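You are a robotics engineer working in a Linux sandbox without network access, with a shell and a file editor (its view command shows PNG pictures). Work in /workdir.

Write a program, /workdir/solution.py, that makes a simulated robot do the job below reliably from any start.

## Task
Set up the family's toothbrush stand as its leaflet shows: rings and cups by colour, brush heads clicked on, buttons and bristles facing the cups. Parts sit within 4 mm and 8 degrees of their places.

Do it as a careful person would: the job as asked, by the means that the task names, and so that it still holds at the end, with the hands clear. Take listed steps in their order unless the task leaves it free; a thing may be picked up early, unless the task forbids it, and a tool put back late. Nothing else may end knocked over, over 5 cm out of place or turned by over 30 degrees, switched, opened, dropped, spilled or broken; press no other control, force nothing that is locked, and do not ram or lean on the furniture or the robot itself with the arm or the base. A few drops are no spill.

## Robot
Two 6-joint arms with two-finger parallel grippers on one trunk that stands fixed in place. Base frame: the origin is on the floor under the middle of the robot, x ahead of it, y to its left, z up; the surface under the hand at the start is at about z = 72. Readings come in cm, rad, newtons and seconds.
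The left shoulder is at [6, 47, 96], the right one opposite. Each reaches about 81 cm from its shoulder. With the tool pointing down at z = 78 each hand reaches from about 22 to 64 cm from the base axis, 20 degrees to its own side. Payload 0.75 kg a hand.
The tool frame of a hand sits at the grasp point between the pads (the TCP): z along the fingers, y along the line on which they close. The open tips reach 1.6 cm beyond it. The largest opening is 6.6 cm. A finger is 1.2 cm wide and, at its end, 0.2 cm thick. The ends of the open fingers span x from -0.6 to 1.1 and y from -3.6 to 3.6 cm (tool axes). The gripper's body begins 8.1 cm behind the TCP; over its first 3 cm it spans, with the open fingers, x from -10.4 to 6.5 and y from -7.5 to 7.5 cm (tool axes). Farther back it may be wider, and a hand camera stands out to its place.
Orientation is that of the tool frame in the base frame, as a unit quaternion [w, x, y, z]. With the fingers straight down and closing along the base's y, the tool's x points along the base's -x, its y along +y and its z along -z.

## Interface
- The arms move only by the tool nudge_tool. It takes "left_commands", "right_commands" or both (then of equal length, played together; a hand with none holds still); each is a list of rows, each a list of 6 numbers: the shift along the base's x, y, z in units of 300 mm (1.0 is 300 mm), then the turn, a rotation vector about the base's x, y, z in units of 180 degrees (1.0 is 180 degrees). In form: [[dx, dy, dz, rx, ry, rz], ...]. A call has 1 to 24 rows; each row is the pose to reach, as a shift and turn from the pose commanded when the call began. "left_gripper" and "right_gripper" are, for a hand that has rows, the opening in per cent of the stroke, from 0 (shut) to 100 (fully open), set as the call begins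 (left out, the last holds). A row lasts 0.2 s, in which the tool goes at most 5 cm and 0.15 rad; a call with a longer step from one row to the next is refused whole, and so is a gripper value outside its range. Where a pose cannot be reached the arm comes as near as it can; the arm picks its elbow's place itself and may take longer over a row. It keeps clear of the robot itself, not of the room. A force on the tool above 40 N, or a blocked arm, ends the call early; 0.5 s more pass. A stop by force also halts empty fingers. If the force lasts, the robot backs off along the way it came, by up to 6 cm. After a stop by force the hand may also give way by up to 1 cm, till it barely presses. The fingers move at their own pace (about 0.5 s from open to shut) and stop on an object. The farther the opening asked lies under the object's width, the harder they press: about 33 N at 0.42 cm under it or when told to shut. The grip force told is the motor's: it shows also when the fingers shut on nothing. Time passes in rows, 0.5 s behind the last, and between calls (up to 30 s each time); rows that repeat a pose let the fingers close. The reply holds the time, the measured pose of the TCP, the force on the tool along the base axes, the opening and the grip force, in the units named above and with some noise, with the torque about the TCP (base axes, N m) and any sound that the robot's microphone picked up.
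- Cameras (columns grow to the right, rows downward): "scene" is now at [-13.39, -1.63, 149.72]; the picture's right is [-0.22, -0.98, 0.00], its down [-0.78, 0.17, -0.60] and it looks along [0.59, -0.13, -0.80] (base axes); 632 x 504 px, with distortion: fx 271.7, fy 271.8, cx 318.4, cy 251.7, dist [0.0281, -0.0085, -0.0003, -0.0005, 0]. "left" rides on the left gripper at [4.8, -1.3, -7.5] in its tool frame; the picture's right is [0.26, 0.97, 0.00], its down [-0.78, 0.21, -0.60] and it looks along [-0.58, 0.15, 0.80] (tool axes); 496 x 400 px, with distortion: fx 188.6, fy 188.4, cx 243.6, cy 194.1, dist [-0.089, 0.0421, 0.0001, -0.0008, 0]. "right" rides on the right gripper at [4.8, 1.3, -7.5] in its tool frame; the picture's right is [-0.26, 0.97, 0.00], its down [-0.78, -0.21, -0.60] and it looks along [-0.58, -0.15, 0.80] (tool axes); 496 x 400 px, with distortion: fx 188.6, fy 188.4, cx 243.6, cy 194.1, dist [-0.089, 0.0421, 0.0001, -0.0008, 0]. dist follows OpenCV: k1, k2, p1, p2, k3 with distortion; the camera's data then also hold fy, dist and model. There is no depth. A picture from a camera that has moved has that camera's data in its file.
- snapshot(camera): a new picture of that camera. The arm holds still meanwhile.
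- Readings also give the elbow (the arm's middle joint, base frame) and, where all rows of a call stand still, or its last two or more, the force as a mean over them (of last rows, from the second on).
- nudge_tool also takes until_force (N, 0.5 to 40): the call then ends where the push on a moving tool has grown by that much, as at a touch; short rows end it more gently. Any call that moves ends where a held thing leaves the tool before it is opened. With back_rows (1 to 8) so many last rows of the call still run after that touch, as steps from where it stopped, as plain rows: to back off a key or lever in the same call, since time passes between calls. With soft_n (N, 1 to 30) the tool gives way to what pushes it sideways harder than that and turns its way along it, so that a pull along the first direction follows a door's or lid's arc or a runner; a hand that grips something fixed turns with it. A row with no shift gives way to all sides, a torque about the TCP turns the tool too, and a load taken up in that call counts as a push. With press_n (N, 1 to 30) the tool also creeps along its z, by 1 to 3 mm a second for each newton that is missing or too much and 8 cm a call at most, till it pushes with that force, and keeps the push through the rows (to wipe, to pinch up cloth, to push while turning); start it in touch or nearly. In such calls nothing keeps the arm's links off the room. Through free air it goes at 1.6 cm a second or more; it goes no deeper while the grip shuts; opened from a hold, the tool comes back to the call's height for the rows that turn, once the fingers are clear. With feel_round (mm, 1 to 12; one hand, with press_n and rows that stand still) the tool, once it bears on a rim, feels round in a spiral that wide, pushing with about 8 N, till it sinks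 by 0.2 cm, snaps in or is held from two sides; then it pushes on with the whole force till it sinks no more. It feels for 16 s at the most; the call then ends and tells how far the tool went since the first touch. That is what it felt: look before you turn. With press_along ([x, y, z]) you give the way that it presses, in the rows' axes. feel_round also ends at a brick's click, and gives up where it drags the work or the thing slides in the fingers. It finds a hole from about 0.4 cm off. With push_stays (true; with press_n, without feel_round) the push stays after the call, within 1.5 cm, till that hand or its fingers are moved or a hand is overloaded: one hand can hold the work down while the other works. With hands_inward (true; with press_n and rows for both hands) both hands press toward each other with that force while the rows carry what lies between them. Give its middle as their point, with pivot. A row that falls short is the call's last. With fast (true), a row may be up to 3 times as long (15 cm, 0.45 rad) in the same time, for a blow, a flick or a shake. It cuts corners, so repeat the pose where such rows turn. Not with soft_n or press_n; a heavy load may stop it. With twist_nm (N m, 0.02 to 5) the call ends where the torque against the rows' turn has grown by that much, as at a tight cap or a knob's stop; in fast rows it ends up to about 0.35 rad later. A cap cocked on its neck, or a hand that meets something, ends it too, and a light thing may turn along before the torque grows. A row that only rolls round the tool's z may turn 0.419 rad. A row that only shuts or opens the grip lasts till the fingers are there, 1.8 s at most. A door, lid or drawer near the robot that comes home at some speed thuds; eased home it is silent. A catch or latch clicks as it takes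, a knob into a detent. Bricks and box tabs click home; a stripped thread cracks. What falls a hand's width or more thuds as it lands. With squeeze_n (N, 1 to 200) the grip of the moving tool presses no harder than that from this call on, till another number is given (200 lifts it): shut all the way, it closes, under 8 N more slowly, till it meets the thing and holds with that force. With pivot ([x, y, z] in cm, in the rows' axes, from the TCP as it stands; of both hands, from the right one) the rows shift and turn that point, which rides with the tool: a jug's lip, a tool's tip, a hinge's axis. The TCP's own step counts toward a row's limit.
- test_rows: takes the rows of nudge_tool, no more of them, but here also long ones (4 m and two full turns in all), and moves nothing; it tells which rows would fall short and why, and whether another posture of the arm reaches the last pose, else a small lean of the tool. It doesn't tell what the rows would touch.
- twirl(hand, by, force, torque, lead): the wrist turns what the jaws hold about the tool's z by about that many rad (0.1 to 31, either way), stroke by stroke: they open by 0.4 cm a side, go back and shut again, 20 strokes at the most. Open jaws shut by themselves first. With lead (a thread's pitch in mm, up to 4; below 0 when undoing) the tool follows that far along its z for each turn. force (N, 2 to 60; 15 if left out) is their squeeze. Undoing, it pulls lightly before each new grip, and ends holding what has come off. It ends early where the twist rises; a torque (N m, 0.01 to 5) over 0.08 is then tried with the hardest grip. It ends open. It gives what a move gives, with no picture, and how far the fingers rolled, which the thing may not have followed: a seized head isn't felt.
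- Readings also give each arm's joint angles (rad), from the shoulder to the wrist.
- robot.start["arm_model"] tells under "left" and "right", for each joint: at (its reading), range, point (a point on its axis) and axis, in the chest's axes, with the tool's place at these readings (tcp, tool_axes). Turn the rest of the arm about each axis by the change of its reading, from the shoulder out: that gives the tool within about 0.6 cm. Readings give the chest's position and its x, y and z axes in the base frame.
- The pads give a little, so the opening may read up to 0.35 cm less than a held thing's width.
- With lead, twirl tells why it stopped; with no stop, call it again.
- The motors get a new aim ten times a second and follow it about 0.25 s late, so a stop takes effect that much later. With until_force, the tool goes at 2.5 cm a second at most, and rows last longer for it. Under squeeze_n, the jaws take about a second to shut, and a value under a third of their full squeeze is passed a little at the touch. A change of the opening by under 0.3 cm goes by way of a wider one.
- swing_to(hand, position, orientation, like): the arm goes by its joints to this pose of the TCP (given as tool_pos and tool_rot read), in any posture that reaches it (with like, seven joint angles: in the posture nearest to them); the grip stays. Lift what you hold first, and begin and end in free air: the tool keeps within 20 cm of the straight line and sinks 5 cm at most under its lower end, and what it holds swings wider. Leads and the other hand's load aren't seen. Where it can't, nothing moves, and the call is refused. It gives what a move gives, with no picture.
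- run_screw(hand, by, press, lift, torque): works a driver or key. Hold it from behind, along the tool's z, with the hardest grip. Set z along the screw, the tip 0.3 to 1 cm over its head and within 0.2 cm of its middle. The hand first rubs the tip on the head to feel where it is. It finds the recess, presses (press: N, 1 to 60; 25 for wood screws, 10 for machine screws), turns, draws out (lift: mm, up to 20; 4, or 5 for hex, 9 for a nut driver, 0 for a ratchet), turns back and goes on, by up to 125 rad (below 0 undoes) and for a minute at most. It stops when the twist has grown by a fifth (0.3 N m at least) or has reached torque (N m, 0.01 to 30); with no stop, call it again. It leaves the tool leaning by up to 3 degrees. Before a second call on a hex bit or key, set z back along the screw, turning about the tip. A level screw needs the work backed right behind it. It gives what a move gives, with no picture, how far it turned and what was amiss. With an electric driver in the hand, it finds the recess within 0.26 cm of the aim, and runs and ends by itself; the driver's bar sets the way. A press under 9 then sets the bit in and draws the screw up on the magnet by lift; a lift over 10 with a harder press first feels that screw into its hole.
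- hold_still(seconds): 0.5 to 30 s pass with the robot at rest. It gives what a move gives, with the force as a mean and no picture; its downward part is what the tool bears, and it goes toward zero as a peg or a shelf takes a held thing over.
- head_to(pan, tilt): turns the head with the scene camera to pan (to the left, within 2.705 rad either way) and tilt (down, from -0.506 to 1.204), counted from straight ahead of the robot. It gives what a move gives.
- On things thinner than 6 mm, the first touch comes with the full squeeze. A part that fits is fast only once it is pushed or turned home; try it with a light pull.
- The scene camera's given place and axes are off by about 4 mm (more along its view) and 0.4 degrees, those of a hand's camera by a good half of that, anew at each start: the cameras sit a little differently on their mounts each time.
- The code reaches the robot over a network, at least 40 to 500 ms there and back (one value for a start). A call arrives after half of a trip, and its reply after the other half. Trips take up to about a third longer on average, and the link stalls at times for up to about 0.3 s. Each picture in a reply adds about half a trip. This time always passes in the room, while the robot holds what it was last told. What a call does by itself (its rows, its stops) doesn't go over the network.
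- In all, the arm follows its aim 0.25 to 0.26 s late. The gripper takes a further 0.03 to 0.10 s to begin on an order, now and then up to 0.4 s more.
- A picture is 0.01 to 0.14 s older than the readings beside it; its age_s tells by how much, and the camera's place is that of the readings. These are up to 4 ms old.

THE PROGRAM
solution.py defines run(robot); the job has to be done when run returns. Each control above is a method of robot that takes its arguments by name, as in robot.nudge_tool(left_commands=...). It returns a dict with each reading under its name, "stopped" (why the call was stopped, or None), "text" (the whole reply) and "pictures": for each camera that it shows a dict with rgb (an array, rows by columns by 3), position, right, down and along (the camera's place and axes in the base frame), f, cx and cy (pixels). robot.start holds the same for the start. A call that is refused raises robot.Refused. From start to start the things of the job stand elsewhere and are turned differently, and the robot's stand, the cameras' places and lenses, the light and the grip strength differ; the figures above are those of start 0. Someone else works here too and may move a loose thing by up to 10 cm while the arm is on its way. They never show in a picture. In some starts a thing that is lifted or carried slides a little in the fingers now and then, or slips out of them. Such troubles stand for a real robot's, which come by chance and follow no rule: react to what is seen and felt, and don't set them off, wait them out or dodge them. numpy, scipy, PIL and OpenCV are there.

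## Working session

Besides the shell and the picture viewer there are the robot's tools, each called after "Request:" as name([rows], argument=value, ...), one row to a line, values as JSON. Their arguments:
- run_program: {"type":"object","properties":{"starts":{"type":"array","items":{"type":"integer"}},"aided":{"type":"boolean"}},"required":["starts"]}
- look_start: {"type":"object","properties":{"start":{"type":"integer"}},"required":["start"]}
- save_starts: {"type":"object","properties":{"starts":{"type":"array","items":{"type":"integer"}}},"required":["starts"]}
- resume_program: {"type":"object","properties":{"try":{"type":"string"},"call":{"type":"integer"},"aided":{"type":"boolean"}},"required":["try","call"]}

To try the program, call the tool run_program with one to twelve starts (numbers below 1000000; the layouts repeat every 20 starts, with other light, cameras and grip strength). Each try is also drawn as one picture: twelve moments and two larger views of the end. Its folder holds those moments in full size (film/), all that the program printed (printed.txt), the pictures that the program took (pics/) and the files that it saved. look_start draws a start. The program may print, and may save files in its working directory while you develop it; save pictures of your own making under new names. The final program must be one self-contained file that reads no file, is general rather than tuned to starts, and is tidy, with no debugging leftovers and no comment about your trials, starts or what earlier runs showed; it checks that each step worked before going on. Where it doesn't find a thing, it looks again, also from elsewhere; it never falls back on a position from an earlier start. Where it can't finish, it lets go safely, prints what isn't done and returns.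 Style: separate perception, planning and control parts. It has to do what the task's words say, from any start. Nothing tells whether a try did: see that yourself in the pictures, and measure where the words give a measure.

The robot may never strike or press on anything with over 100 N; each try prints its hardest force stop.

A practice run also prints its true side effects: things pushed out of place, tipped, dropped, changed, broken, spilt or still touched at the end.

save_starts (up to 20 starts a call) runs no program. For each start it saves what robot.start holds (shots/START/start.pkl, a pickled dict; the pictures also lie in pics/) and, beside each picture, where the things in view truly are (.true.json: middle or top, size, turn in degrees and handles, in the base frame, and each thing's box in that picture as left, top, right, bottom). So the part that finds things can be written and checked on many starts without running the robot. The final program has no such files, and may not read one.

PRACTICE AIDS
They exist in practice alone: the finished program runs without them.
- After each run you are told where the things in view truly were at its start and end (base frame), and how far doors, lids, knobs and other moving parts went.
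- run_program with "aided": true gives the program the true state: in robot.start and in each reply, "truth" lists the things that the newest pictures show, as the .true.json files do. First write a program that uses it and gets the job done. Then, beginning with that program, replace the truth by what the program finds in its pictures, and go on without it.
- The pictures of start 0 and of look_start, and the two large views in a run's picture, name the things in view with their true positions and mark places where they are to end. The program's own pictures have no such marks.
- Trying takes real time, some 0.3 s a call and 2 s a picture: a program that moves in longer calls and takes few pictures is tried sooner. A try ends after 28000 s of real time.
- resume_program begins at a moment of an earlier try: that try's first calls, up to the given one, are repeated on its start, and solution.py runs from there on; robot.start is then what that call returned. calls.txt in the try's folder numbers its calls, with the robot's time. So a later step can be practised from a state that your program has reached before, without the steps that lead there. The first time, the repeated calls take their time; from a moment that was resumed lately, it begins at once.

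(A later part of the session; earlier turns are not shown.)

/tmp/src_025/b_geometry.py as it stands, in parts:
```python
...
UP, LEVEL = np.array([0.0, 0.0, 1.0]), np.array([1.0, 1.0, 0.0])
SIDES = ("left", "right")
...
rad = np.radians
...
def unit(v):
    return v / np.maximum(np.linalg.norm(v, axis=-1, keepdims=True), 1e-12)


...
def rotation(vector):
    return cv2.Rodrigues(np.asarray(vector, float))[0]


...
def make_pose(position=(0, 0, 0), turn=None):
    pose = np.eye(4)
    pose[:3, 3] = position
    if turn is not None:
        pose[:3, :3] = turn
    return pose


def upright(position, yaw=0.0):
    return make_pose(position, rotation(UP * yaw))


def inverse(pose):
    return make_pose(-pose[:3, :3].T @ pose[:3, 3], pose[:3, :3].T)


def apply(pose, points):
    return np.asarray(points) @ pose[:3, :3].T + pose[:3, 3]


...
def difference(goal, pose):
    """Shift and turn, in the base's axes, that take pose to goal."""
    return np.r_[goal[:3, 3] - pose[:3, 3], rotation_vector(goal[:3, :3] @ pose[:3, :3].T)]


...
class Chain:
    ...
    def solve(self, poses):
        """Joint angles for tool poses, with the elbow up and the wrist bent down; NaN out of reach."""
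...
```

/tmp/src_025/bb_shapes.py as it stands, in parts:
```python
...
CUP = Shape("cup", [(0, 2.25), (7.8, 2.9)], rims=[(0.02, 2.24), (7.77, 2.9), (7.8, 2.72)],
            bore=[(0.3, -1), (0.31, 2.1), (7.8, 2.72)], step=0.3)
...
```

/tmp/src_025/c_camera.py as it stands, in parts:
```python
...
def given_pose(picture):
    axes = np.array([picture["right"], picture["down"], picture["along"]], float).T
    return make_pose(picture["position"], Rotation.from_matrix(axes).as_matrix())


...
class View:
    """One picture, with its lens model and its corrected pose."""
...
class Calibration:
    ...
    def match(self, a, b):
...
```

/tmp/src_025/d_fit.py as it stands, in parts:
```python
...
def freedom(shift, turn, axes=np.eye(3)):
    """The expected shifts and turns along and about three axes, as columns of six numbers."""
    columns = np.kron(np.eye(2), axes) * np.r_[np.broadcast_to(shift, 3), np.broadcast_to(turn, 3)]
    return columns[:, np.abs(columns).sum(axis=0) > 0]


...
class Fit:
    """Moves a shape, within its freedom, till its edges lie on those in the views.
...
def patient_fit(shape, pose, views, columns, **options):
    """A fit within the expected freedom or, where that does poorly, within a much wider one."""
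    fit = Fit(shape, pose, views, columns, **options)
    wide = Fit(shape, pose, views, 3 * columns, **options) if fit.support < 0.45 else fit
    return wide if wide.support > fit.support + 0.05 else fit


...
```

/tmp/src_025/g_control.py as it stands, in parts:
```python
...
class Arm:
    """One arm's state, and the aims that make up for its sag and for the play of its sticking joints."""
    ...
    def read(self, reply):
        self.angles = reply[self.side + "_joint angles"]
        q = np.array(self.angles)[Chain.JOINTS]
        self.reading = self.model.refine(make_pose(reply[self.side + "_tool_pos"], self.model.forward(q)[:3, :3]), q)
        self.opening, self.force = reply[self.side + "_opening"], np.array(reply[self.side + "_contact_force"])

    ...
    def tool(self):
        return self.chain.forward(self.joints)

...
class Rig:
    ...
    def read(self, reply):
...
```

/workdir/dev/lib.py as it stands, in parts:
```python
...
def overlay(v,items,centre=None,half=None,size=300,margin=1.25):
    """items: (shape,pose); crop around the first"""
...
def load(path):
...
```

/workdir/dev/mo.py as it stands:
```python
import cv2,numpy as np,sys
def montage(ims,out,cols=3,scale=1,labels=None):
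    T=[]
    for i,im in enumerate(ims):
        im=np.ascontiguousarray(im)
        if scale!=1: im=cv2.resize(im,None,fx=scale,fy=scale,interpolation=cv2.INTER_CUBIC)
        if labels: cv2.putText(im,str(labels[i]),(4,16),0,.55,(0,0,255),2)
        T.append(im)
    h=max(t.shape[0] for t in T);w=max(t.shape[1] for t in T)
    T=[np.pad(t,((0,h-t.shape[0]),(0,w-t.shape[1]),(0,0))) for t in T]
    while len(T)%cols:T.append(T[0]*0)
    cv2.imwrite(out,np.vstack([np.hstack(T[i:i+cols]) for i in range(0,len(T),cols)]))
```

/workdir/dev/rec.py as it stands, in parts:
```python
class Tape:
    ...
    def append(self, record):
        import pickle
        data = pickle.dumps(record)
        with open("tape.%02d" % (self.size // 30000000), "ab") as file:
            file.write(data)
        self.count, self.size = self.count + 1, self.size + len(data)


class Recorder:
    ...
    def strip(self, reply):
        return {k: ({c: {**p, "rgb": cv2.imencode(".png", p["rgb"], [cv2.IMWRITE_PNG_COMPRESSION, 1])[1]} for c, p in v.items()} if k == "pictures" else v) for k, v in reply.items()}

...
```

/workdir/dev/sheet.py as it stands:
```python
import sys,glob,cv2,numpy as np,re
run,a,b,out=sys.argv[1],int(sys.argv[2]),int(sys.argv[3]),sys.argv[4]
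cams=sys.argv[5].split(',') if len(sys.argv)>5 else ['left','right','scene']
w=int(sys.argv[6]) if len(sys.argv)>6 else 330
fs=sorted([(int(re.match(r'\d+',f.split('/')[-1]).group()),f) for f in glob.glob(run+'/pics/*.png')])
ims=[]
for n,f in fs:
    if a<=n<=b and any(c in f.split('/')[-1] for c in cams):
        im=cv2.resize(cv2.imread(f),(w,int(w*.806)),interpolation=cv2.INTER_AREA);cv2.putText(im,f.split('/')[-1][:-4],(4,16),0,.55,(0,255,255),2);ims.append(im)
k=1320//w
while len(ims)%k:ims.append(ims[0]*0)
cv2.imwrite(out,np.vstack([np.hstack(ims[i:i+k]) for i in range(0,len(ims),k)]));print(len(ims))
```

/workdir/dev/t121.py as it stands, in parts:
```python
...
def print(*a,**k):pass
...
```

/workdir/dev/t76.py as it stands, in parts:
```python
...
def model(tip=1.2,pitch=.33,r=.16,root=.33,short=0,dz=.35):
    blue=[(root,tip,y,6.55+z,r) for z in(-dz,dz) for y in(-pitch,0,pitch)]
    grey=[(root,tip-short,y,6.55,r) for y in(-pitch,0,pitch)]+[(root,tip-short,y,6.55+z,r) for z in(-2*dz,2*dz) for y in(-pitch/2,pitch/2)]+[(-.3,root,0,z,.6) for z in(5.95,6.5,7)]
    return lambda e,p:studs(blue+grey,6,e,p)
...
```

View /tmp/a.png

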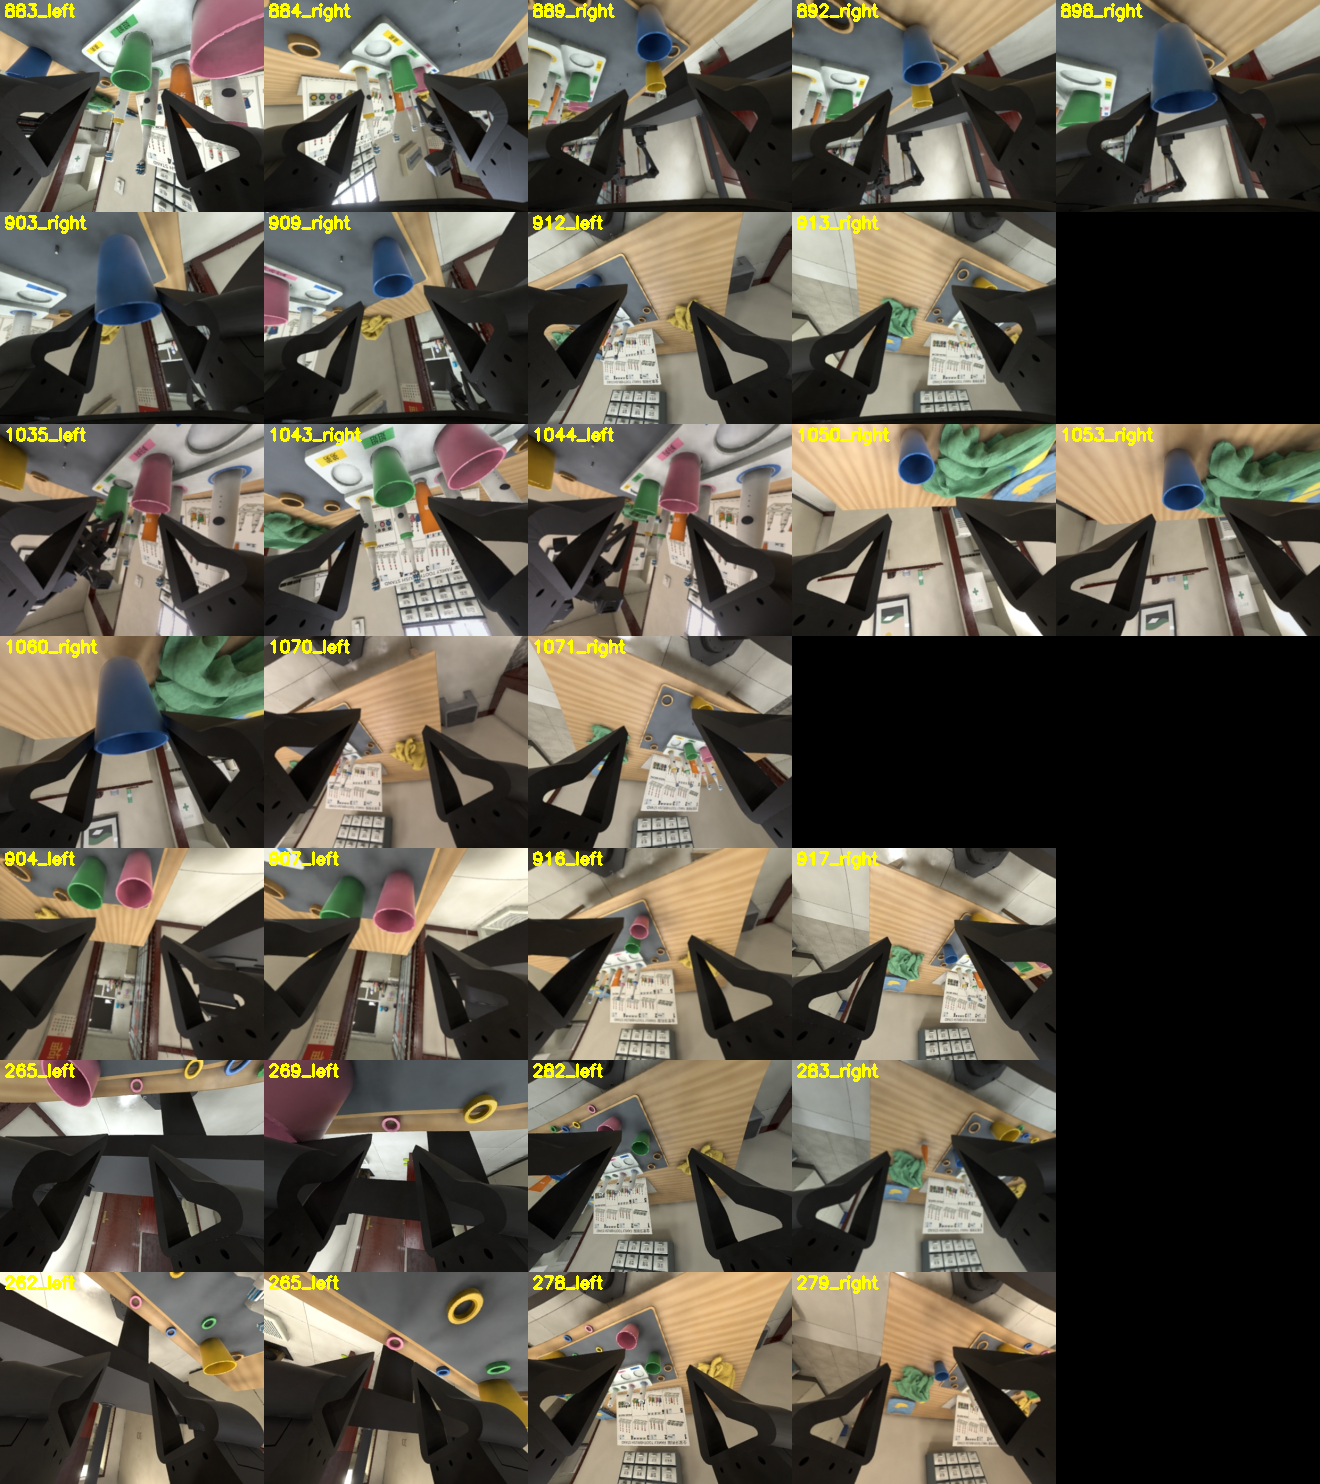

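```bash
cd /workdir; python3 dev/sheet.py runs/025_start205 1074 1140 /tmp/a.png left,right 220; python3 dev/sheet.py runs/025_start205 1048 1125 /tmp/b.png scene 440;  awk '{ if (NR>=1005 && NR<=1022) print substr($0,1,250) }' runs/025_start205/calls.txt
```

```text
30
6
1005 1720.2 s nudge_tool
1006 1721.7 s nudge_tool
1007 1724.1 s nudge_tool
1008 1726.7 s nudge_tool
1009 1726.7 s snapshot
1010 1730.4 s nudge_tool
1011 1734.6 s nudge_tool
1012 1739.3 s nudge_tool
1013 1742.6 s nudge_tool
1014 1743.4 s swing_to
1015 1745.3 s nudge_tool
1016 1748.6 s nudge_tool
1017 1752.3 s nudge_tool
1018 1753.9 s nudge_tool
1019 1754.0 s snapshot
1020 1754.0 s snapshot
1021 1757.4 s nudge_tool
1022 1761.4 s nudge_tool
```

View /tmp/a.png

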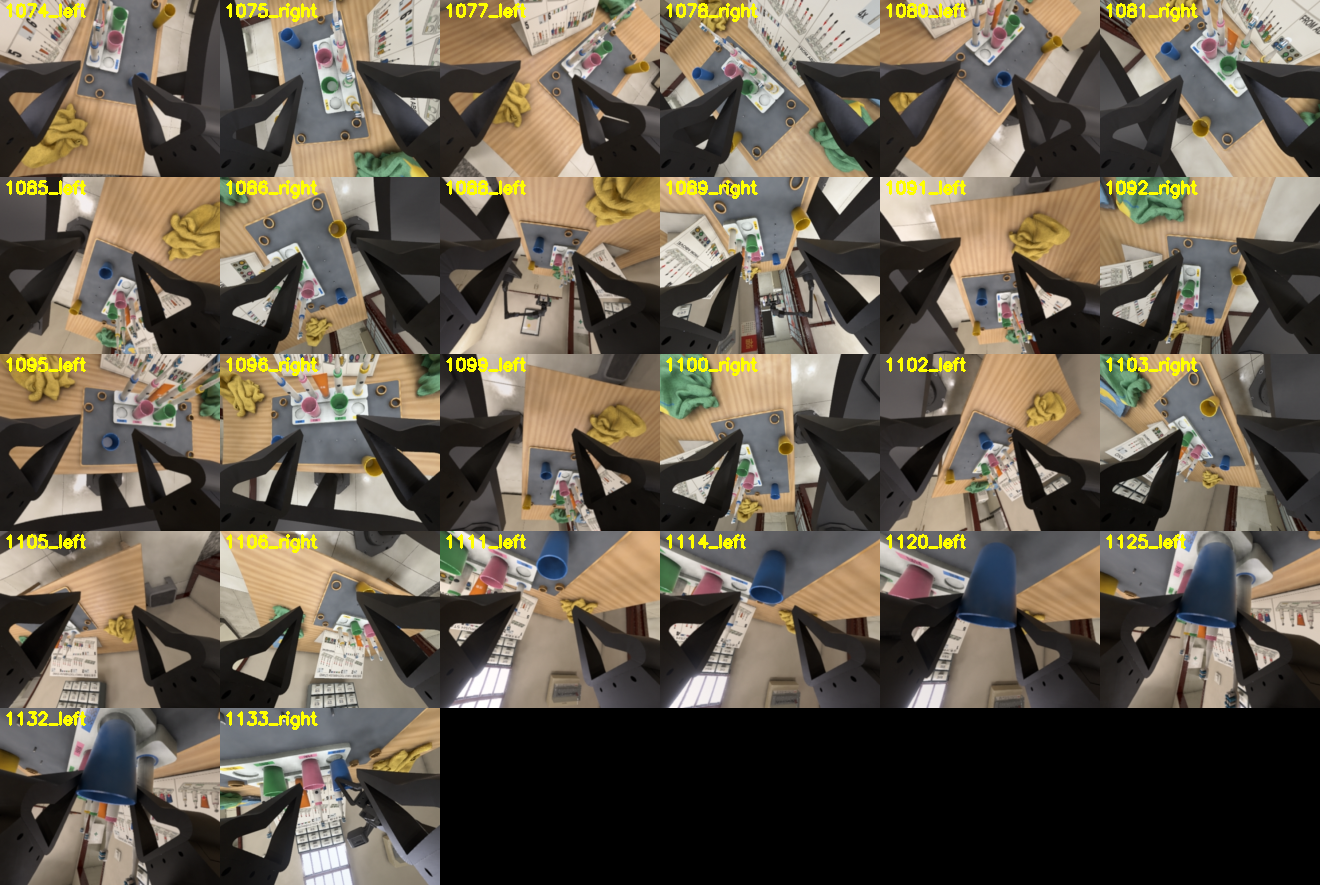

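```bash
cd /workdir; cat src/d_fit.py; sed -n 1,135p src/c_camera.py; grep -h "   held" runs/024_*/log.txt runs/023_*/log.txt | awk '{print $2}' | sort -n | awk '{a[NR]=$1} END{for(p=0;p<=20;p++) printf "%s ", a[int(1+p*p/400*(NR-1))]; print NR}'
```

```text
# ======================================================================================
# Perception: fitting a shape's edges to pictures
# ======================================================================================

def freedom(shift, turn, axes=np.eye(3)):
    """The expected shifts and turns along and about three axes, as columns of six numbers."""
    columns = np.kron(np.eye(2), axes) * np.r_[np.broadcast_to(shift, 3), np.broadcast_to(turn, 3)]
    return columns[:, np.abs(columns).sum(axis=0) > 0]


class Traces:
    """The picture edges found across each edge point of a shape, in one view."""

    STEP = 0.5

    def __init__(self, view, shape, pose, pivot, columns, reach, screens):
        points, tangents = shape.edges(apply(inverse(pose), view.position))
        points, tangents = apply(pose, points), tangents @ pose[:3, :3].T
        seen = view.sees(points, screens)
        points, tangents = points[seen], tangents[seen]
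        self.view, self.count, self.pixels = view, len(points), view.project(points)
        if self.count < 6:
            return
        along = unit(view.project(points + 0.01 * tangents) - self.pixels)
        self.normals = along[:, ::-1] * [1, -1]
        slope = np.stack([((view.project(points + 0.01 * axis) - self.pixels) * self.normals).sum(axis=1) / 0.01
                          for axis in np.eye(3)], -1)
        spoke = points - pose[:3, 3]
        spoke -= 0.9 * np.outer(spoke @ pose[:3, 2] - getattr(shape, "height", 0) / 2, pose[:3, 2])
        outward = np.sign((slope * spoke).sum(axis=1))
        self.rows = np.c_[slope, np.cross(points - pivot, slope)] @ columns
        self.nuisance = np.c_[slope * view.doubt, outward * 0.2]
        reach = np.clip(reach * np.median(np.linalg.norm(self.rows, axis=1)), 2, 40)
        self.offsets = np.arange(-int(reach / self.STEP) - 1, int(reach / self.STEP) + 2) * self.STEP
        spots = self.pixels[:, None] + self.normals[:, None] * self.offsets[:, None]
        gx, gy = view.gradients_at(spots)
        across = np.linalg.norm(gx * self.normals[:, :1, None] + gy * self.normals[:, 1:, None], axis=2)
        slant = np.linalg.norm(gx * along[:, :1, None] + gy * along[:, 1:, None], axis=2)
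        left, mid, right = across[:, :-2], across[:, 1:-1], across[:, 2:]
        peak = (mid >= left) & (mid > right) & view.shows(spots[:, 1:-1])
        clean = np.maximum(mid - 1.2 * slant[:, 1:-1] - 1.5, 0) * peak
        self.strength = clean / (clean + 5)
        self.places = self.offsets[1:-1] + self.STEP * (right - left) / np.maximum(2 * (2 * mid - left - right), 1e-6) * peak

    def table(self, width):
        """For each point and each offset, how well a picture edge lies there."""
        table = self.strength.copy()
        for k in range(1, min(int(2.5 * width / self.STEP) + 1, table.shape[1])):
            fall = np.exp(-0.5 * (k * self.STEP / width) ** 2)
            table[:, k:] = np.maximum(table[:, k:], self.strength[:, :-k] * fall)
            table[:, :-k] = np.maximum(table[:, :-k], self.strength[:, k:] * fall)
        return np.pad(table, ((0, 0), (1, 1)))

    def score(self, table, trials):
        index = np.clip(np.rint((trials @ self.rows.T - self.offsets[0]) / self.STEP), 0, table.shape[1] - 1)
        return table[np.arange(self.count), index.astype(int)].sum(axis=1)

    def nearest(self, expected, width):
        """The edge that best answers each point: its offset and its weight."""
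        merit = self.strength * np.exp(-0.5 * ((self.places - expected[:, None]) / width) ** 2)
        best = (np.arange(self.count), merit.argmax(axis=1))
        return self.places[best], merit[best]


class Fit:
    """Moves a shape, within its freedom, till its edges lie on those in the views.

    support tells how well they then do, and mark how well the shape's front was seen.
    """

    def __init__(self, shape, pose, views, columns, pivot=None, screens=(), search=True):
        self.pose, self.support, self.count, self.slips, self.mark = pose, 0.0, 0, {}, 0.0
        pivot = apply(pose, shape.middle) if pivot is None else np.asarray(pivot)
        value = np.zeros(columns.shape[1])
        for reach in ((2.5, 0.6) if search else ()) + (0, 0, 0):
            traces = [Traces(v, shape, self.pose, pivot + columns[:3] @ value, columns, reach, screens) for v in views]
            self.traces = [t for t in traces if t.count >= 6]
            if not self.traces:
                self.pose, self.support, self.count, self.slips = pose, 0.0, 0, {}
                return
            value = value + (self.search(value, reach / 2.5) if reach else self.settle(value))
            move = columns @ value
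            self.pose = make_pose(pivot + move[:3], rotation(move[3:])) @ make_pose(-pivot) @ pose

    @property
    def merit(self):
        return self.support + 0.2 * self.mark

    def aligned(self, view):
        """The view, shifted so that the shape lies just where the view shows it."""
        return view.moved(-self.slips[view], 0.02) if view in self.slips else view

    def search(self, value, size):
        """Random trials round the best few so far, in ever closer rounds."""
        chance = np.random.default_rng(0)
        best = np.zeros((1, len(value)))
        scale = np.median(np.concatenate([np.linalg.norm(t.rows, axis=1) for t in self.traces]))
        sway = np.sqrt(np.mean(np.vstack([t.rows for t in self.traces]) ** 2, axis=0))
        for share in (1.2, 0.4, 0.2, 0.1, 0.05):
            width = float(np.clip(0.2 * share * size * scale, 0.6, 2.0))
            steps = np.minimum(size, share * size * scale / np.maximum(sway, 1e-6)) if share < 1 else share * size
            trials = np.repeat(best, 500 // len(best) * (3 if share > 1 else 1), axis=0)
            trials = np.vstack([best, trials + chance.normal(size=trials.shape) * steps])
            merit = sum(t.score(t.table(width), trials) for t in self.traces) / sum(t.count for t in self.traces)
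            merit -= 0.008 * ((trials + value) ** 2).sum(axis=1)
            best = trials[np.argsort(-merit)[:12]]
        return best[0]

    def settle(self, value):
        """Weighted least squares; each view may be off as a whole by its doubt."""
        step, slips = np.zeros(len(value)), [np.zeros(4) for _ in self.traces]
        for width in (1.3, 0.9, 0.7):
            hessian, gradient, parts, merits = np.eye(len(value)), -value.copy(), [], []
            for trace, slip in zip(self.traces, slips):
                place, weight = trace.nearest(trace.rows @ step + trace.nuisance @ slip, width)
                merits.append(weight)
                weight = weight / 0.6 ** 2
                own = np.linalg.inv(np.eye(4) + trace.nuisance.T @ (trace.nuisance * weight[:, None]))
                shared = trace.rows.T @ (trace.nuisance * weight[:, None])
                pull = trace.nuisance.T @ (place * weight)
                hessian += trace.rows.T @ (trace.rows * weight[:, None]) - shared @ own @ shared.T
                gradient += trace.rows.T @ (place * weight) - shared @ own @ pull
                parts.append((own, shared, pull))
            step = np.linalg.solve(hessian, gradient)
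            slips = [own @ (pull - shared.T @ step) for own, shared, pull in parts]
        self.count = sum(t.count for t in self.traces)
        self.support = float(np.concatenate(merits).mean())
        self.slips = {t.view: slip[:3] * t.view.doubt for t, slip in zip(self.traces, slips)}
        return step


def patient_fit(shape, pose, views, columns, **options):
    """A fit within the expected freedom or, where that does poorly, within a much wider one."""
    fit = Fit(shape, pose, views, columns, **options)
    wide = Fit(shape, pose, views, 3 * columns, **options) if fit.support < 0.45 else fit
    return wide if wide.support > fit.support + 0.05 else fit


def triangulate(shape, pose, views, doubts, point, screens):
    """Seeks a shape in each view by itself.  Gives the shift of it that suits them best, and the views aligned on that."""
    sights = []
    for view, doubt in zip(views, doubts):
        ray = unit(point - view.position)
        across = unit(np.cross(ray, UP))
        columns = freedom((0.3, 0.3, 0.1), 0, np.c_[across, np.cross(ray, across), ray])
        near, far = (Fit(shape, pose, [view.moved(0, 0.001)], columns, screens=screens, search=wide) for wide in (False, True))
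        fit = far if far.support > near.support + 0.04 else near
        sights.append((np.eye(3) - np.outer(ray, ray), (fit.pose - pose)[:3, 3] * (fit.count > 40 and fit.support > 0.3), doubt ** -2))
    shift = np.linalg.solve(np.eye(3) / 0.25 ** 2 + sum(flat * weight for flat, _, weight in sights),
                            sum(flat @ offset * weight for flat, offset, weight in sights))
    return shift, [view.moved(flat @ (shift - offset), 0.02) for view, (flat, offset, _) in zip(views, sights)]


def bearing_of(view, pose):
    """How far to the side of a part's front a camera is."""
    eye = apply(inverse(pose), view.position)
    return np.arctan2(eye[1], eye[0])


def turn_to_mark(shape, pose, views, screens=(), reach=np.pi):
    """Turns a pose about its axis till the shape's mark lies as in the views; also gives how well it does.

    The views that face the mark tell the turn most finely, and count most.
    """
    mark, patches, slides = shape.mark, [], np.arange(-shape.mark.slide, shape.mark.slide + 0.01, 0.08)
    for view in views:
        eye = apply(inverse(pose), view.position)
        pixel = np.linalg.norm(eye - mark.middle) / view.focal
        step = np.clip(0.65 * pixel, 0.05, 0.1)
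        across, upward = (step * np.arange(-int(half / step), int(half / step) + 1) for half in mark.window[:2])
        side = unit(np.cross(UP, eye - mark.middle))
        rise = np.cross(unit(eye - mark.middle), side)
        points = mark.middle + across[:, None] * side + upward[:, None, None] * rise + np.cross(side, UP) * mark.window[2]
        seen = view.sees(apply(pose, points).reshape(-1, 3), screens).reshape(points.shape[:2])
        if seen.mean() > 0.5:
            tone = np.clip(mark.tone(view.colours_at(apply(pose, points))), 0, 1)
            rolls = np.rint(slides * rise[2] / step).astype(int)
            weights, tones = (np.array([np.roll(x, -k, axis=0) for k in rolls]) for x in (seen * (step / (pixel + 0.05)) ** 2, tone))
            patches.append((eye, points, tones, weights, 0.6 * pixel / step))

    def merits(angle, shares):
        turn, shared, own = rotation(UP * angle), 0 * slides, 1e-9
        for (eye, points, tones, weights, blur), share in zip(patches, shares):
            paint = cv2.GaussianBlur(mark.seen(eye @ turn, points @ turn).astype(np.float32), (0, 0), blur)
            shared = shared + share * (2 * paint * tones * weights).sum(axis=(1, 2))
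            own = own + share * ((paint ** 2 + tones ** 2) * weights).sum(axis=(1, 2))
        return shared / own

    coarse = max(np.arange(-reach, reach + 0.01, rad(10)), key=lambda angle: merits(angle, np.ones(len(patches))).max())
    facing = [np.exp(-(wrap(np.arctan2(eye[1], eye[0]) - coarse) / rad(30)) ** 2) + 0.02 for eye, *_ in patches]
    angles = coarse + rad(np.arange(-16, 17, 2))
    best = max(np.transpose([merits(angle, facing) for angle in angles]), key=np.max)
    weights = np.maximum(best - best.max() + 0.02, 0)
    return pose @ upright((0, 0, 0), angles @ weights / weights.sum()), best.max()


# ======================================================================================
# Perception: cameras and their calibration
# ======================================================================================

TINTS = ("unseen",) + COLOURS + ("orange", "wood", "pale", "mat", "other")


def sample(image, pixels, method=cv2.INTER_LINEAR):
    grid = np.asarray(pixels, np.float32)
    flat = grid.reshape(-1, 2)
    padded = np.zeros((len(flat) // 512 + 1, 512, 2), np.float32)
    padded.reshape(-1, 2)[:len(flat)] = flat
    values = cv2.remap(image, padded, None, method, borderMode=cv2.BORDER_REPLICATE)
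    return values.reshape(padded.size // 2, -1)[:len(flat)].reshape(grid.shape[:-1] + image.shape[2:])


def given_pose(picture):
    axes = np.array([picture["right"], picture["down"], picture["along"]], float).T
    return make_pose(picture["position"], Rotation.from_matrix(axes).as_matrix())


class Eye:
    """A camera and the errors of its given pose: its seat and, on an arm, the joints' zeros and the base's place."""

    def __init__(self, picture, model=None, tool=None):
        self.model, self.gain = model, np.ones(3)
        self.mount = inverse(tool) @ given_pose(picture) if model else None
        self.spread = np.repeat([0.15, 0.004, 0.04, 0.04, 0.4] if model else [0.4, 0.007], 3)
        self.correct(np.zeros(len(self.spread)))

    def correct(self, errors):
        self.errors, self.zeros = errors, errors[6:12]
        self.chain = self.model.corrected(self.zeros, errors[12:]) if self.model else None
        self.seat = self.mount @ twist(errors[:6]) if self.model else None


class View:
    """One picture, with its lens model and its corrected pose."""

    def __init__(self, picture, eye, joints=None, opening=None):
        self.rgb = np.ascontiguousarray(picture["rgb"], np.uint8)
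        self.eye, self.opening, self.given = eye, opening, given_pose(picture)
        self.focal = picture["f"]
        self.matrix = np.array([[picture["f"], 0, picture["cx"]],
                                [0, picture.get("fy", picture["f"]), picture["cy"]], [0, 0, 1.0]])
        self.distortion = np.array(picture.get("dist", np.zeros(5)), float)
        self.joints = eye.model.refine(self.given @ inverse(eye.mount), joints) if eye.model else None
        self.features, self.screens = None, []
        self.doubt = 0.03 if eye.chain else 0.15
        self.update()

    def update(self):
        eye = self.eye
        if eye.chain:
            self.tool = eye.chain.forward(self.joints + eye.zeros)
            self.pose = self.tool @ eye.seat
        else:
            self.pose = self.given @ twist(eye.errors)
        self.position = self.pose[:3, 3]

    def moved(self, shift, doubt):
        view = copy.copy(self)
        view.pose, view.position, view.doubt = shifted(self.pose, shift), self.position + shift, doubt
        return view

    def sensitivity(self):
        """How the camera shifts and turns with each of its eye's errors."""
        seat = np.kron(np.eye(2), self.pose[:3, :3])
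        if not self.eye.chain:
            return seat
        return np.hstack([seat, self.eye.chain.jacobian(self.joints + self.eye.zeros, self.position), np.eye(6, 3)])

    def project(self, points):
        """Pixels of points; those behind or far beside the camera land outside the picture."""
        local = (np.asarray(points) - self.position) @ self.pose[:3, :3]
        depth = np.maximum(local[..., 2], 1e-3)
        x, y = np.clip(local[..., 0] / depth, -3, 3), np.clip(local[..., 1] / depth, -3, 3)
        k1, k2, p1, p2, k3 = self.distortion
        r2 = x * x + y * y
        near = np.minimum(r2, 3.5)
        gain = 1 + near * (k1 + near * (k2 + near * k3))
        u = x * gain + 2 * p1 * x * y + p2 * (r2 + 2 * x * x)
        v = y * gain + p1 * (r2 + 2 * y * y) + 2 * p2 * x * y
        return np.stack([self.matrix[0, 0] * u + self.matrix[0, 2], self.matrix[1, 1] * v + self.matrix[1, 2]], -1)

    def local_rays(self, pixels):
        pixels = np.asarray(pixels, float).reshape(-1, 1, 2)
        flat = cv2.undistortPointsIter(pixels, self.matrix, self.distortion, None, None, (3, 25, 1e-8))
        return unit(np.c_[flat.reshape(-1, 2), np.ones(len(pixels))])

    def shows(self, pixels):
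        """Which pixels lie in the picture and clear of the camera's own fingers."""
        height, width = self.rgb.shape[:2]
        u, v = np.rint(pixels[..., 0]).astype(int), np.rint(pixels[..., 1]).astype(int)
        inside = (u >= 2) & (v >= 2) & (u < width - 2) & (v < height - 2)
        return inside & ~self.blocked[np.clip(v, 0, height - 1), np.clip(u, 0, width - 1)]

    def sees(self, points, screens=()):
        seen = self.shows(self.project(points))
        for screen in self.screens + list(screens):
            if seen.any():
                seen[seen] = ~screen.hides(points[seen], self.position)
        return seen

    def colours_at(self, points):
        return sample(self.rgb, self.project(points)) * self.eye.gain

    @cached_property
    def tints(self):
        """For each pixel, its index in TINTS."""
        smooth = cv2.GaussianBlur(self.rgb * self.eye.gain.astype(np.float32), (0, 0), 0.6)
        hue, saturation, value = cv2.split(cv2.cvtColor(smooth / 255, cv2.COLOR_RGB2HSV))
        warm = smooth[..., 0] > 0.95 * smooth[..., 2]
        rules = {"unseen": self.blocked | (value < 0.13),
                 "blue": (hue > 195) & (hue < 240) & (saturation > 0.26),
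                 "pink": ((hue > 305) | (hue < 10)) & (saturation > 0.2),
                 "green": (hue > 90) & (hue < 170) & (saturation > 0.22),
                 "yellow": (hue < 68) & ((hue > 39) & (saturation > 0.4) | (hue > 34) & (saturation > 0.72)),
                 "orange": (hue < 32) & (saturation > 0.62),
                 "wood": (hue > 18) & (hue < 50) & (saturation > np.where(value > 0.72, 0.17, 0.27)),
                 "pale": (saturation < 0.27) & (value > 0.36) & (warm | (value > 0.66)),
                 "mat": (saturation < 0.18) & (value > 0.28) & ~warm,
                 "other": np.ones_like(warm)}
        tints = np.select([rules[name] for name in TINTS], range(len(TINTS))).astype(np.uint8)
        tints[[0, -1]] = tints[:, [0, -1]] = 0
        return tints

    def tints_at(self, points):
        return sample(self.tints, self.project(points), cv2.INTER_NEAREST)

    @cached_property
    def blocked(self):
        mask = np.zeros(self.rgb.shape[:2], np.uint8)
0.26 0.33 0.40 0.43 0.44 0.46 0.48 0.50 0.51 0.53 0.54 0.56 0.57 0.59 0.60 0.62 0.64 0.66 0.69 0.73 0.90 1426
```

```bash
cd /workdir; export OMP_NUM_THREADS=1 OPENBLAS_NUM_THREADS=1; sed -n 60,79p dev/lib.py; cat > dev/t141.py <<'E'
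exec(open('/workdir/dev/lib.py').read())
from PIL import Image
st=load('runs/024_start137')[0][2];arms={s:Arm(s,st) for s in SIDES}
def view(run,n,side,opening):
    p=json.load(open(f'{run}/pics/{n}_{side}.json'));p['rgb']=np.array(Image.open(f'{run}/pics/{n}_{side}.png').convert('RGB'))
    a=arms[side];q=a.model.solve(given_pose(p)@inverse(a.eye.mount));return View(p,a.eye,q,opening)
run='runs/025_start209'
v0=view(run,978,'left',5.5);tool=v0.tool
pose=upright(apply(tool,(0.3,0,0.3))-UP*6.3)
f=Fit(CUP,pose,[v0],freedom(0.25,0.01));print(f.support,f.count,(f.pose-pose)[:3,3],np.degrees(np.arccos(-tool[2,2])))
gripped=inverse(tool)@f.pose
ims=[overlay(v0,[(CUP,f.pose)])]
for n in (983,996,1005):
    v=view(run,n,'left',5.5);tool=v.tool;across=tool[:3,1];upward=unit(UP-across*across[2]);pivot=apply(tool,(0.3,0,0.6))
    columns=freedom((0.08,0.08,0.35),(0.012,0.04,0.012),np.c_[np.cross(across,upward),across,upward])
    wide=freedom((0.3,0.08,0.35),(0.012,0.12,0.012),np.c_[np.cross(across,upward),across,upward])
    a=patient_fit(CUP,tool@gripped,[v],columns,pivot=pivot);print(n,'plain %.2f'%a.support,a.count,difference(inverse(tool)@a.pose,gripped))
    ims.append(overlay(v,[(CUP,a.pose)]));fits=[]
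    for sw in range(-60,61,15):
        start=make_pose(pivot,rotation(across*rad(sw)))@make_pose(-pivot)@tool@gripped
        b=Fit(CUP,start,[v],wide,pivot=pivot);fits.append(b);print('  ',sw,'%.2f'%b.support,b.count,np.degrees(difference(inverse(tool)@b.pose,gripped)[3:]).round(0),apply(inverse(b.pose),pivot).round(2))
    ims.append(overlay(v,[(CUP,max(fits,key=lambda f:f.support).pose)]))
montage(ims,'/tmp/a.png',4) if 0 else cv2.imwrite('/tmp/a.png',np.vstack([np.hstack(ims[:4]),np.hstack(ims[3:7])]))
E
python3 dev/t141.py
```

```text
    for s,p in items:
        P,_=s.edges(apply(inverse(p),v.position));pts.append(v.project(apply(p,P)))
    if centre is None:
        q=np.clip(pts[0],0,[v.rgb.shape[1],v.rgb.shape[0]]);centre=(q.min(0)+q.max(0))/2;half=max(10,(q.max(0)-q.min(0)).max()/2*margin)
    k=size/2/half
    M=np.array([[k,0,size/2-k*centre[0]],[0,k,size/2-k*centre[1]]])
    im=cv2.warpAffine(v.rgb[...,::-1].copy(),M,(size,size),flags=cv2.INTER_CUBIC)
    for j,P in enumerate(pts):
        for u in P@M[:,:2].T+M[:,2]:
            if np.abs(u).max()<5000: cv2.circle(im,tuple(np.rint(u*16).astype(int)),12,[(0,0,255),(0,255,0),(255,0,255)][j%3],-1,cv2.LINE_AA,4)
    return im
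def plot(series,out,W=1500,H=170):
    ims=[]
    for name,ys in series:
        im=np.full((H,W,3),255,np.uint8);lo=min(y.min() for y in ys);hi=max(y.max() for y in ys)
        for y,c in zip(ys,[(0,0,255),(255,0,0),(0,160,0),(0,0,0)]):
            P=np.c_[np.linspace(5,W-5,len(y)),H-5-(y-lo)/(hi-lo)*(H-10)].astype(np.int32);cv2.polylines(im,[P],False,c,1,cv2.LINE_AA)
            for p in P:cv2.circle(im,tuple(p),2,c,-1)
        cv2.putText(im,'%s %.1f..%.1f'%(name,lo,hi),(5,15),0,.5,(0,0,0));im[-1]=0;ims.append(im)
    cv2.imwrite(out,np.vstack(ims))
0.4064892406479507 129 [-0.127 -0.193  0.469] 34.05650950488904
983 plain 0.22 129 [-0.035 -0.048 -0.106  0.006  0.015 -0.004]
   -60 0.27 86 [ -0. -51.  -0.] [0.66 0.41 5.91]
   -45 0.57 145 [  1. -29.  -0.] [0.37 0.09 6.34]
   -30 0.54 145 [  1. -29.  -0.] [0.38 0.11 6.21]
   -15 0.29 140 [ -1. -23.   1.] [0.33 0.08 6.18]
   0 0.22 132 [ 1.  2. -0.] [0.29 0.11 5.46]
   15 0.20 117 [ 0. 14. -0.] [0.45 0.11 5.37]
   30 0.16 98 [ 0. 36. -0.] [0.45 0.11 5.15]
   45 0.13 92 [ 0. 44. -0.] [0.62 0.21 5.36]
   60 0.16 91 [-0. 59.  1.] [0.54 0.28 5.26]
996 plain 0.29 147 [ 0.488 -0.258 -1.135  0.021  0.189 -0.022]
   -60 0.28 85 [  0. -59.  -0.] [0.32 0.17 6.24]
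   -45 0.50 145 [  0. -29.  -0.] [0.38 0.11 6.21]
   -30 0.50 145 [  0. -29.  -0.] [0.38 0.11 6.21]
   -15 0.50 145 [  0. -29.  -0.] [0.38 0.12 6.2 ]
   0 0.21 129 [ 0.  1. -0.] [0.44 0.2  5.53]
   15 0.21 127 [-0. 14.  0.] [0.21 0.07 5.38]
   30 0.21 103 [-0. 22.  0.] [0.33 0.09 5.62]
   45 0.10 95 [-1. 48.  1.] [0.49 0.29 5.17]
   60 0.08 90 [-0. 61.  0.] [0.66 0.36 5.44]
1005 plain 0.28 123 [ 0.232 -0.354 -0.141  0.    -0.01  -0.004]
   -60 0.27 86 [ -0. -50.  -0.] [0.53 0.32 6.19]
   -45 0.51 145 [  0. -29.  -0.] [0.38 0.12 6.2 ]
   -30 0.50 145 [  0. -29.  -0.] [0.38 0.11 6.2 ]
   -15 0.51 145 [  0. -29.  -0.] [0.38 0.12 6.19]
   0 0.20 129 [ 0.  0. -0.] [0.47 0.22 5.46]
   15 0.23 150 [-0. 11.  0.] [0.15 0.05 5.33]
   30 0.19 105 [-0. 21.  0.] [0.26 0.09 5.59]
   45 0.07 90 [-0. 54.  0.] [0.44 0.18 5.34]
   60 0.07 91 [-0. 63.  0.] [0.4  0.15 5.59]
```

View /tmp/a.png

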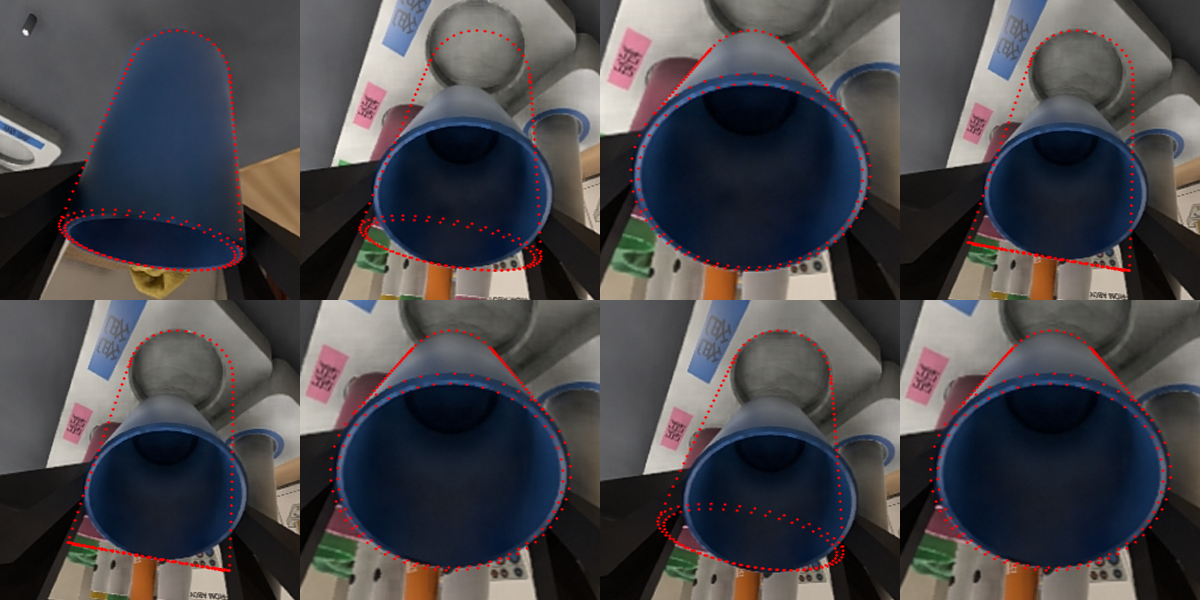

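```bash
cd /workdir; export OMP_NUM_THREADS=1 OPENBLAS_NUM_THREADS=1; sed -n 1,75p src/b_geometry.py; python3 - <<'E'
import glob,re,numpy as np
out=[]
for f in sorted(glob.glob('runs/02[234]_*/log.txt')):
    cur=''
    for l in open(f):
        if re.match(r'\w+ (handle|ring|head|tube|cup) ',l) or l.startswith('adjust'):cur=l[:22]
        m=re.match(r'   held (\S+) n (\d+).*?\[(.*?)\] \[(.*?)\]',l)
        if m:
            a=np.array(m[4].split(),float);s=float(m[1])
            if s>=.33 and np.linalg.norm(a)>7 or s<.38:out.append((f[5:17],cur,l.strip()[:110]))
for o in out:print(*o)
E
```

```text
# ======================================================================================
# Geometry and kinematics
# ======================================================================================

UP, LEVEL = np.array([0.0, 0.0, 1.0]), np.array([1.0, 1.0, 0.0])
SIDES = ("left", "right")
STROKE = 6.6
rad = np.radians


class Trouble(Exception):
    """A step did not go as planned."""


class Doubt(Trouble):
    """Things may not be where they are thought to be."""


def unit(v):
    return v / np.maximum(np.linalg.norm(v, axis=-1, keepdims=True), 1e-12)


def wrap(angle):
    return (angle + np.pi) % (2 * np.pi) - np.pi


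def rotation(vector):
    return cv2.Rodrigues(np.asarray(vector, float))[0]


def rotation_vector(matrix):
    return Rotation.from_matrix(matrix).as_rotvec()


def make_pose(position=(0, 0, 0), turn=None):
    pose = np.eye(4)
    pose[:3, 3] = position
    if turn is not None:
        pose[:3, :3] = turn
    return pose


def upright(position, yaw=0.0):
    return make_pose(position, rotation(UP * yaw))


def inverse(pose):
    return make_pose(-pose[:3, :3].T @ pose[:3, 3], pose[:3, :3].T)


def apply(pose, points):
    return np.asarray(points) @ pose[:3, :3].T + pose[:3, 3]


def shifted(pose, shift):
    pose = pose.copy()
    pose[..., :3, 3] += shift
    return pose


def twist(six):
    return make_pose(six[:3], rotation(six[3:]))


def difference(goal, pose):
    """Shift and turn, in the base's axes, that take pose to goal."""
    return np.r_[goal[:3, 3] - pose[:3, 3], rotation_vector(goal[:3, :3] @ pose[:3, :3].T)]


def separation(a, b):
    return np.linalg.norm(a[:3, 3] - b[:3, 3])


def between(a, b, share):
022_start104  held 0.48 n 281 spread 0.02 [ 0.42  0.03 -0.53] [-0.1  7.3  0.3] 2.47  0.48 0.48 0.31 0.25 0.24 0.22
022_start104 blue cup 0 left final  held 0.24 n 129 spread 0.05 [-0.17  0.13  0.51] [-0.7 -4.   0.4] 5.41  0.24 0.25
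022_start104 blue cup 0 left final  held 0.49 n 282 spread 0.02 [-1.7  -0.39  1.74] [  3.4 -22.   -0.7] 5.41  0.49 0.20
022_start108  held 0.36 n 310 spread 0.03 [ 0.15 -0.01 -0.15] [ 0.1  1.4 -0.1] 2.48  0.32 0.36 0.29 0.28 0.28 0.25
022_start108  held 0.37 n 324 spread 0.03 [-0.22  0.24  0.2 ] [-0.7 -1.7  0.8] 2.48  0.37 0.36 0.28 0.28 0.28 0.23
022_start108  held 0.36 n 301 spread 0.03 [ 0.38 -0.16 -0.42] [ 0.   2.6 -0.1] 2.48  0.36 0.39 0.29 0.27 0.24 0.22
022_start119  held 0.36 n 276 spread 0.02 [ 0.24 -0.06 -0.08] [ 0.3  1.3 -0.3] 2.43  0.36 0.39 0.30 0.23 0.23 0.24
023_start121 green cup 2 left final held 0.52 n 266 spread 0.02 [ 0.66  0.04 -0.44] [-0.4  7.7  0.4] 5.31  0.52 0.53
023_start125 yellow ring 3 right fi held 0.62 n 83 spread 0.04 [-0.11 -0.01  0.11] [ 0.5 -7.4 -0.5] 1.27  0.62 0.62
023_start125 yellow ring 3 right fi held 0.67 n 48 spread 0.14 [-0.19 -0.08  0.27] [ 3.  -8.2 -3.9] 1.25  0.67 0.42
023_start126 adjust head 0 left 0.1 held 0.33 n 44 spread 0.16 [ 0.44  0.08 -0.47] [-0.1 12.6  0.2] 1.24  0.33 0.26
023_start126 adjust head 0 left 0.1 held 0.28 n 42 spread 0.10 [ 0.19  0.05 -0.03] [ 0.4  2.7 -0.3] 1.22  0.28 0.28
023_start126 adjust head 0 left 0.1 held 0.26 n 42 spread 0.10 [ 0.11  0.01 -0.08] [ 0.8  2.6 -0.6] 1.23  0.26 0.28
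023_start127 adjust handle 2 left 8 held 0.37 n 280 spread 0.02 [-0.07 -0.05  0.13] [ 0.  -1.6 -0. ] 2.48  0.37 0.37 0.28 0.19 0.19 0.18
023_start127 adjust handle 2 left 8 held 0.37 n 274 spread 0.02 [ 0.05 -0.11 -0.11] [ 0.5  1.4 -0.5] 2.48  0.37 0.39 0.28 0.19 0.19 0.20
023_start132 yellow cup 3 right fin held 0.32 n 123 spread 0.05 [-0.42 -0.09  0.64] [ 1.  -8.8 -0.5] 5.3  0.32 0.25
023_start132 yellow cup 3 right fin held 0.50 n 251 spread 0.02 [-1.    0.12  1.2 ] [ -0.9 -14.2   0.4] 5.3  0.50 0.50
023_start133 blue cup 0 left final  held 0.57 n 266 spread 0.02 [ 0.53  0.03 -0.51] [-0.3  8.2  0.2] 5.2  0.57 0.57
023_start133 blue cup 0 left final  held 0.51 n 273 spread 0.02 [ 0.46 -0.04 -0.61] [-0.1  7.   0.1] 5.19  0.51 0.55
024_start147 yellow cup 3 right fin held 0.56 n 263 spread 0.02 [ 0.62  0.04 -0.76] [ 0.1  9.3 -0.1] 5.3  0.56 0.56
```

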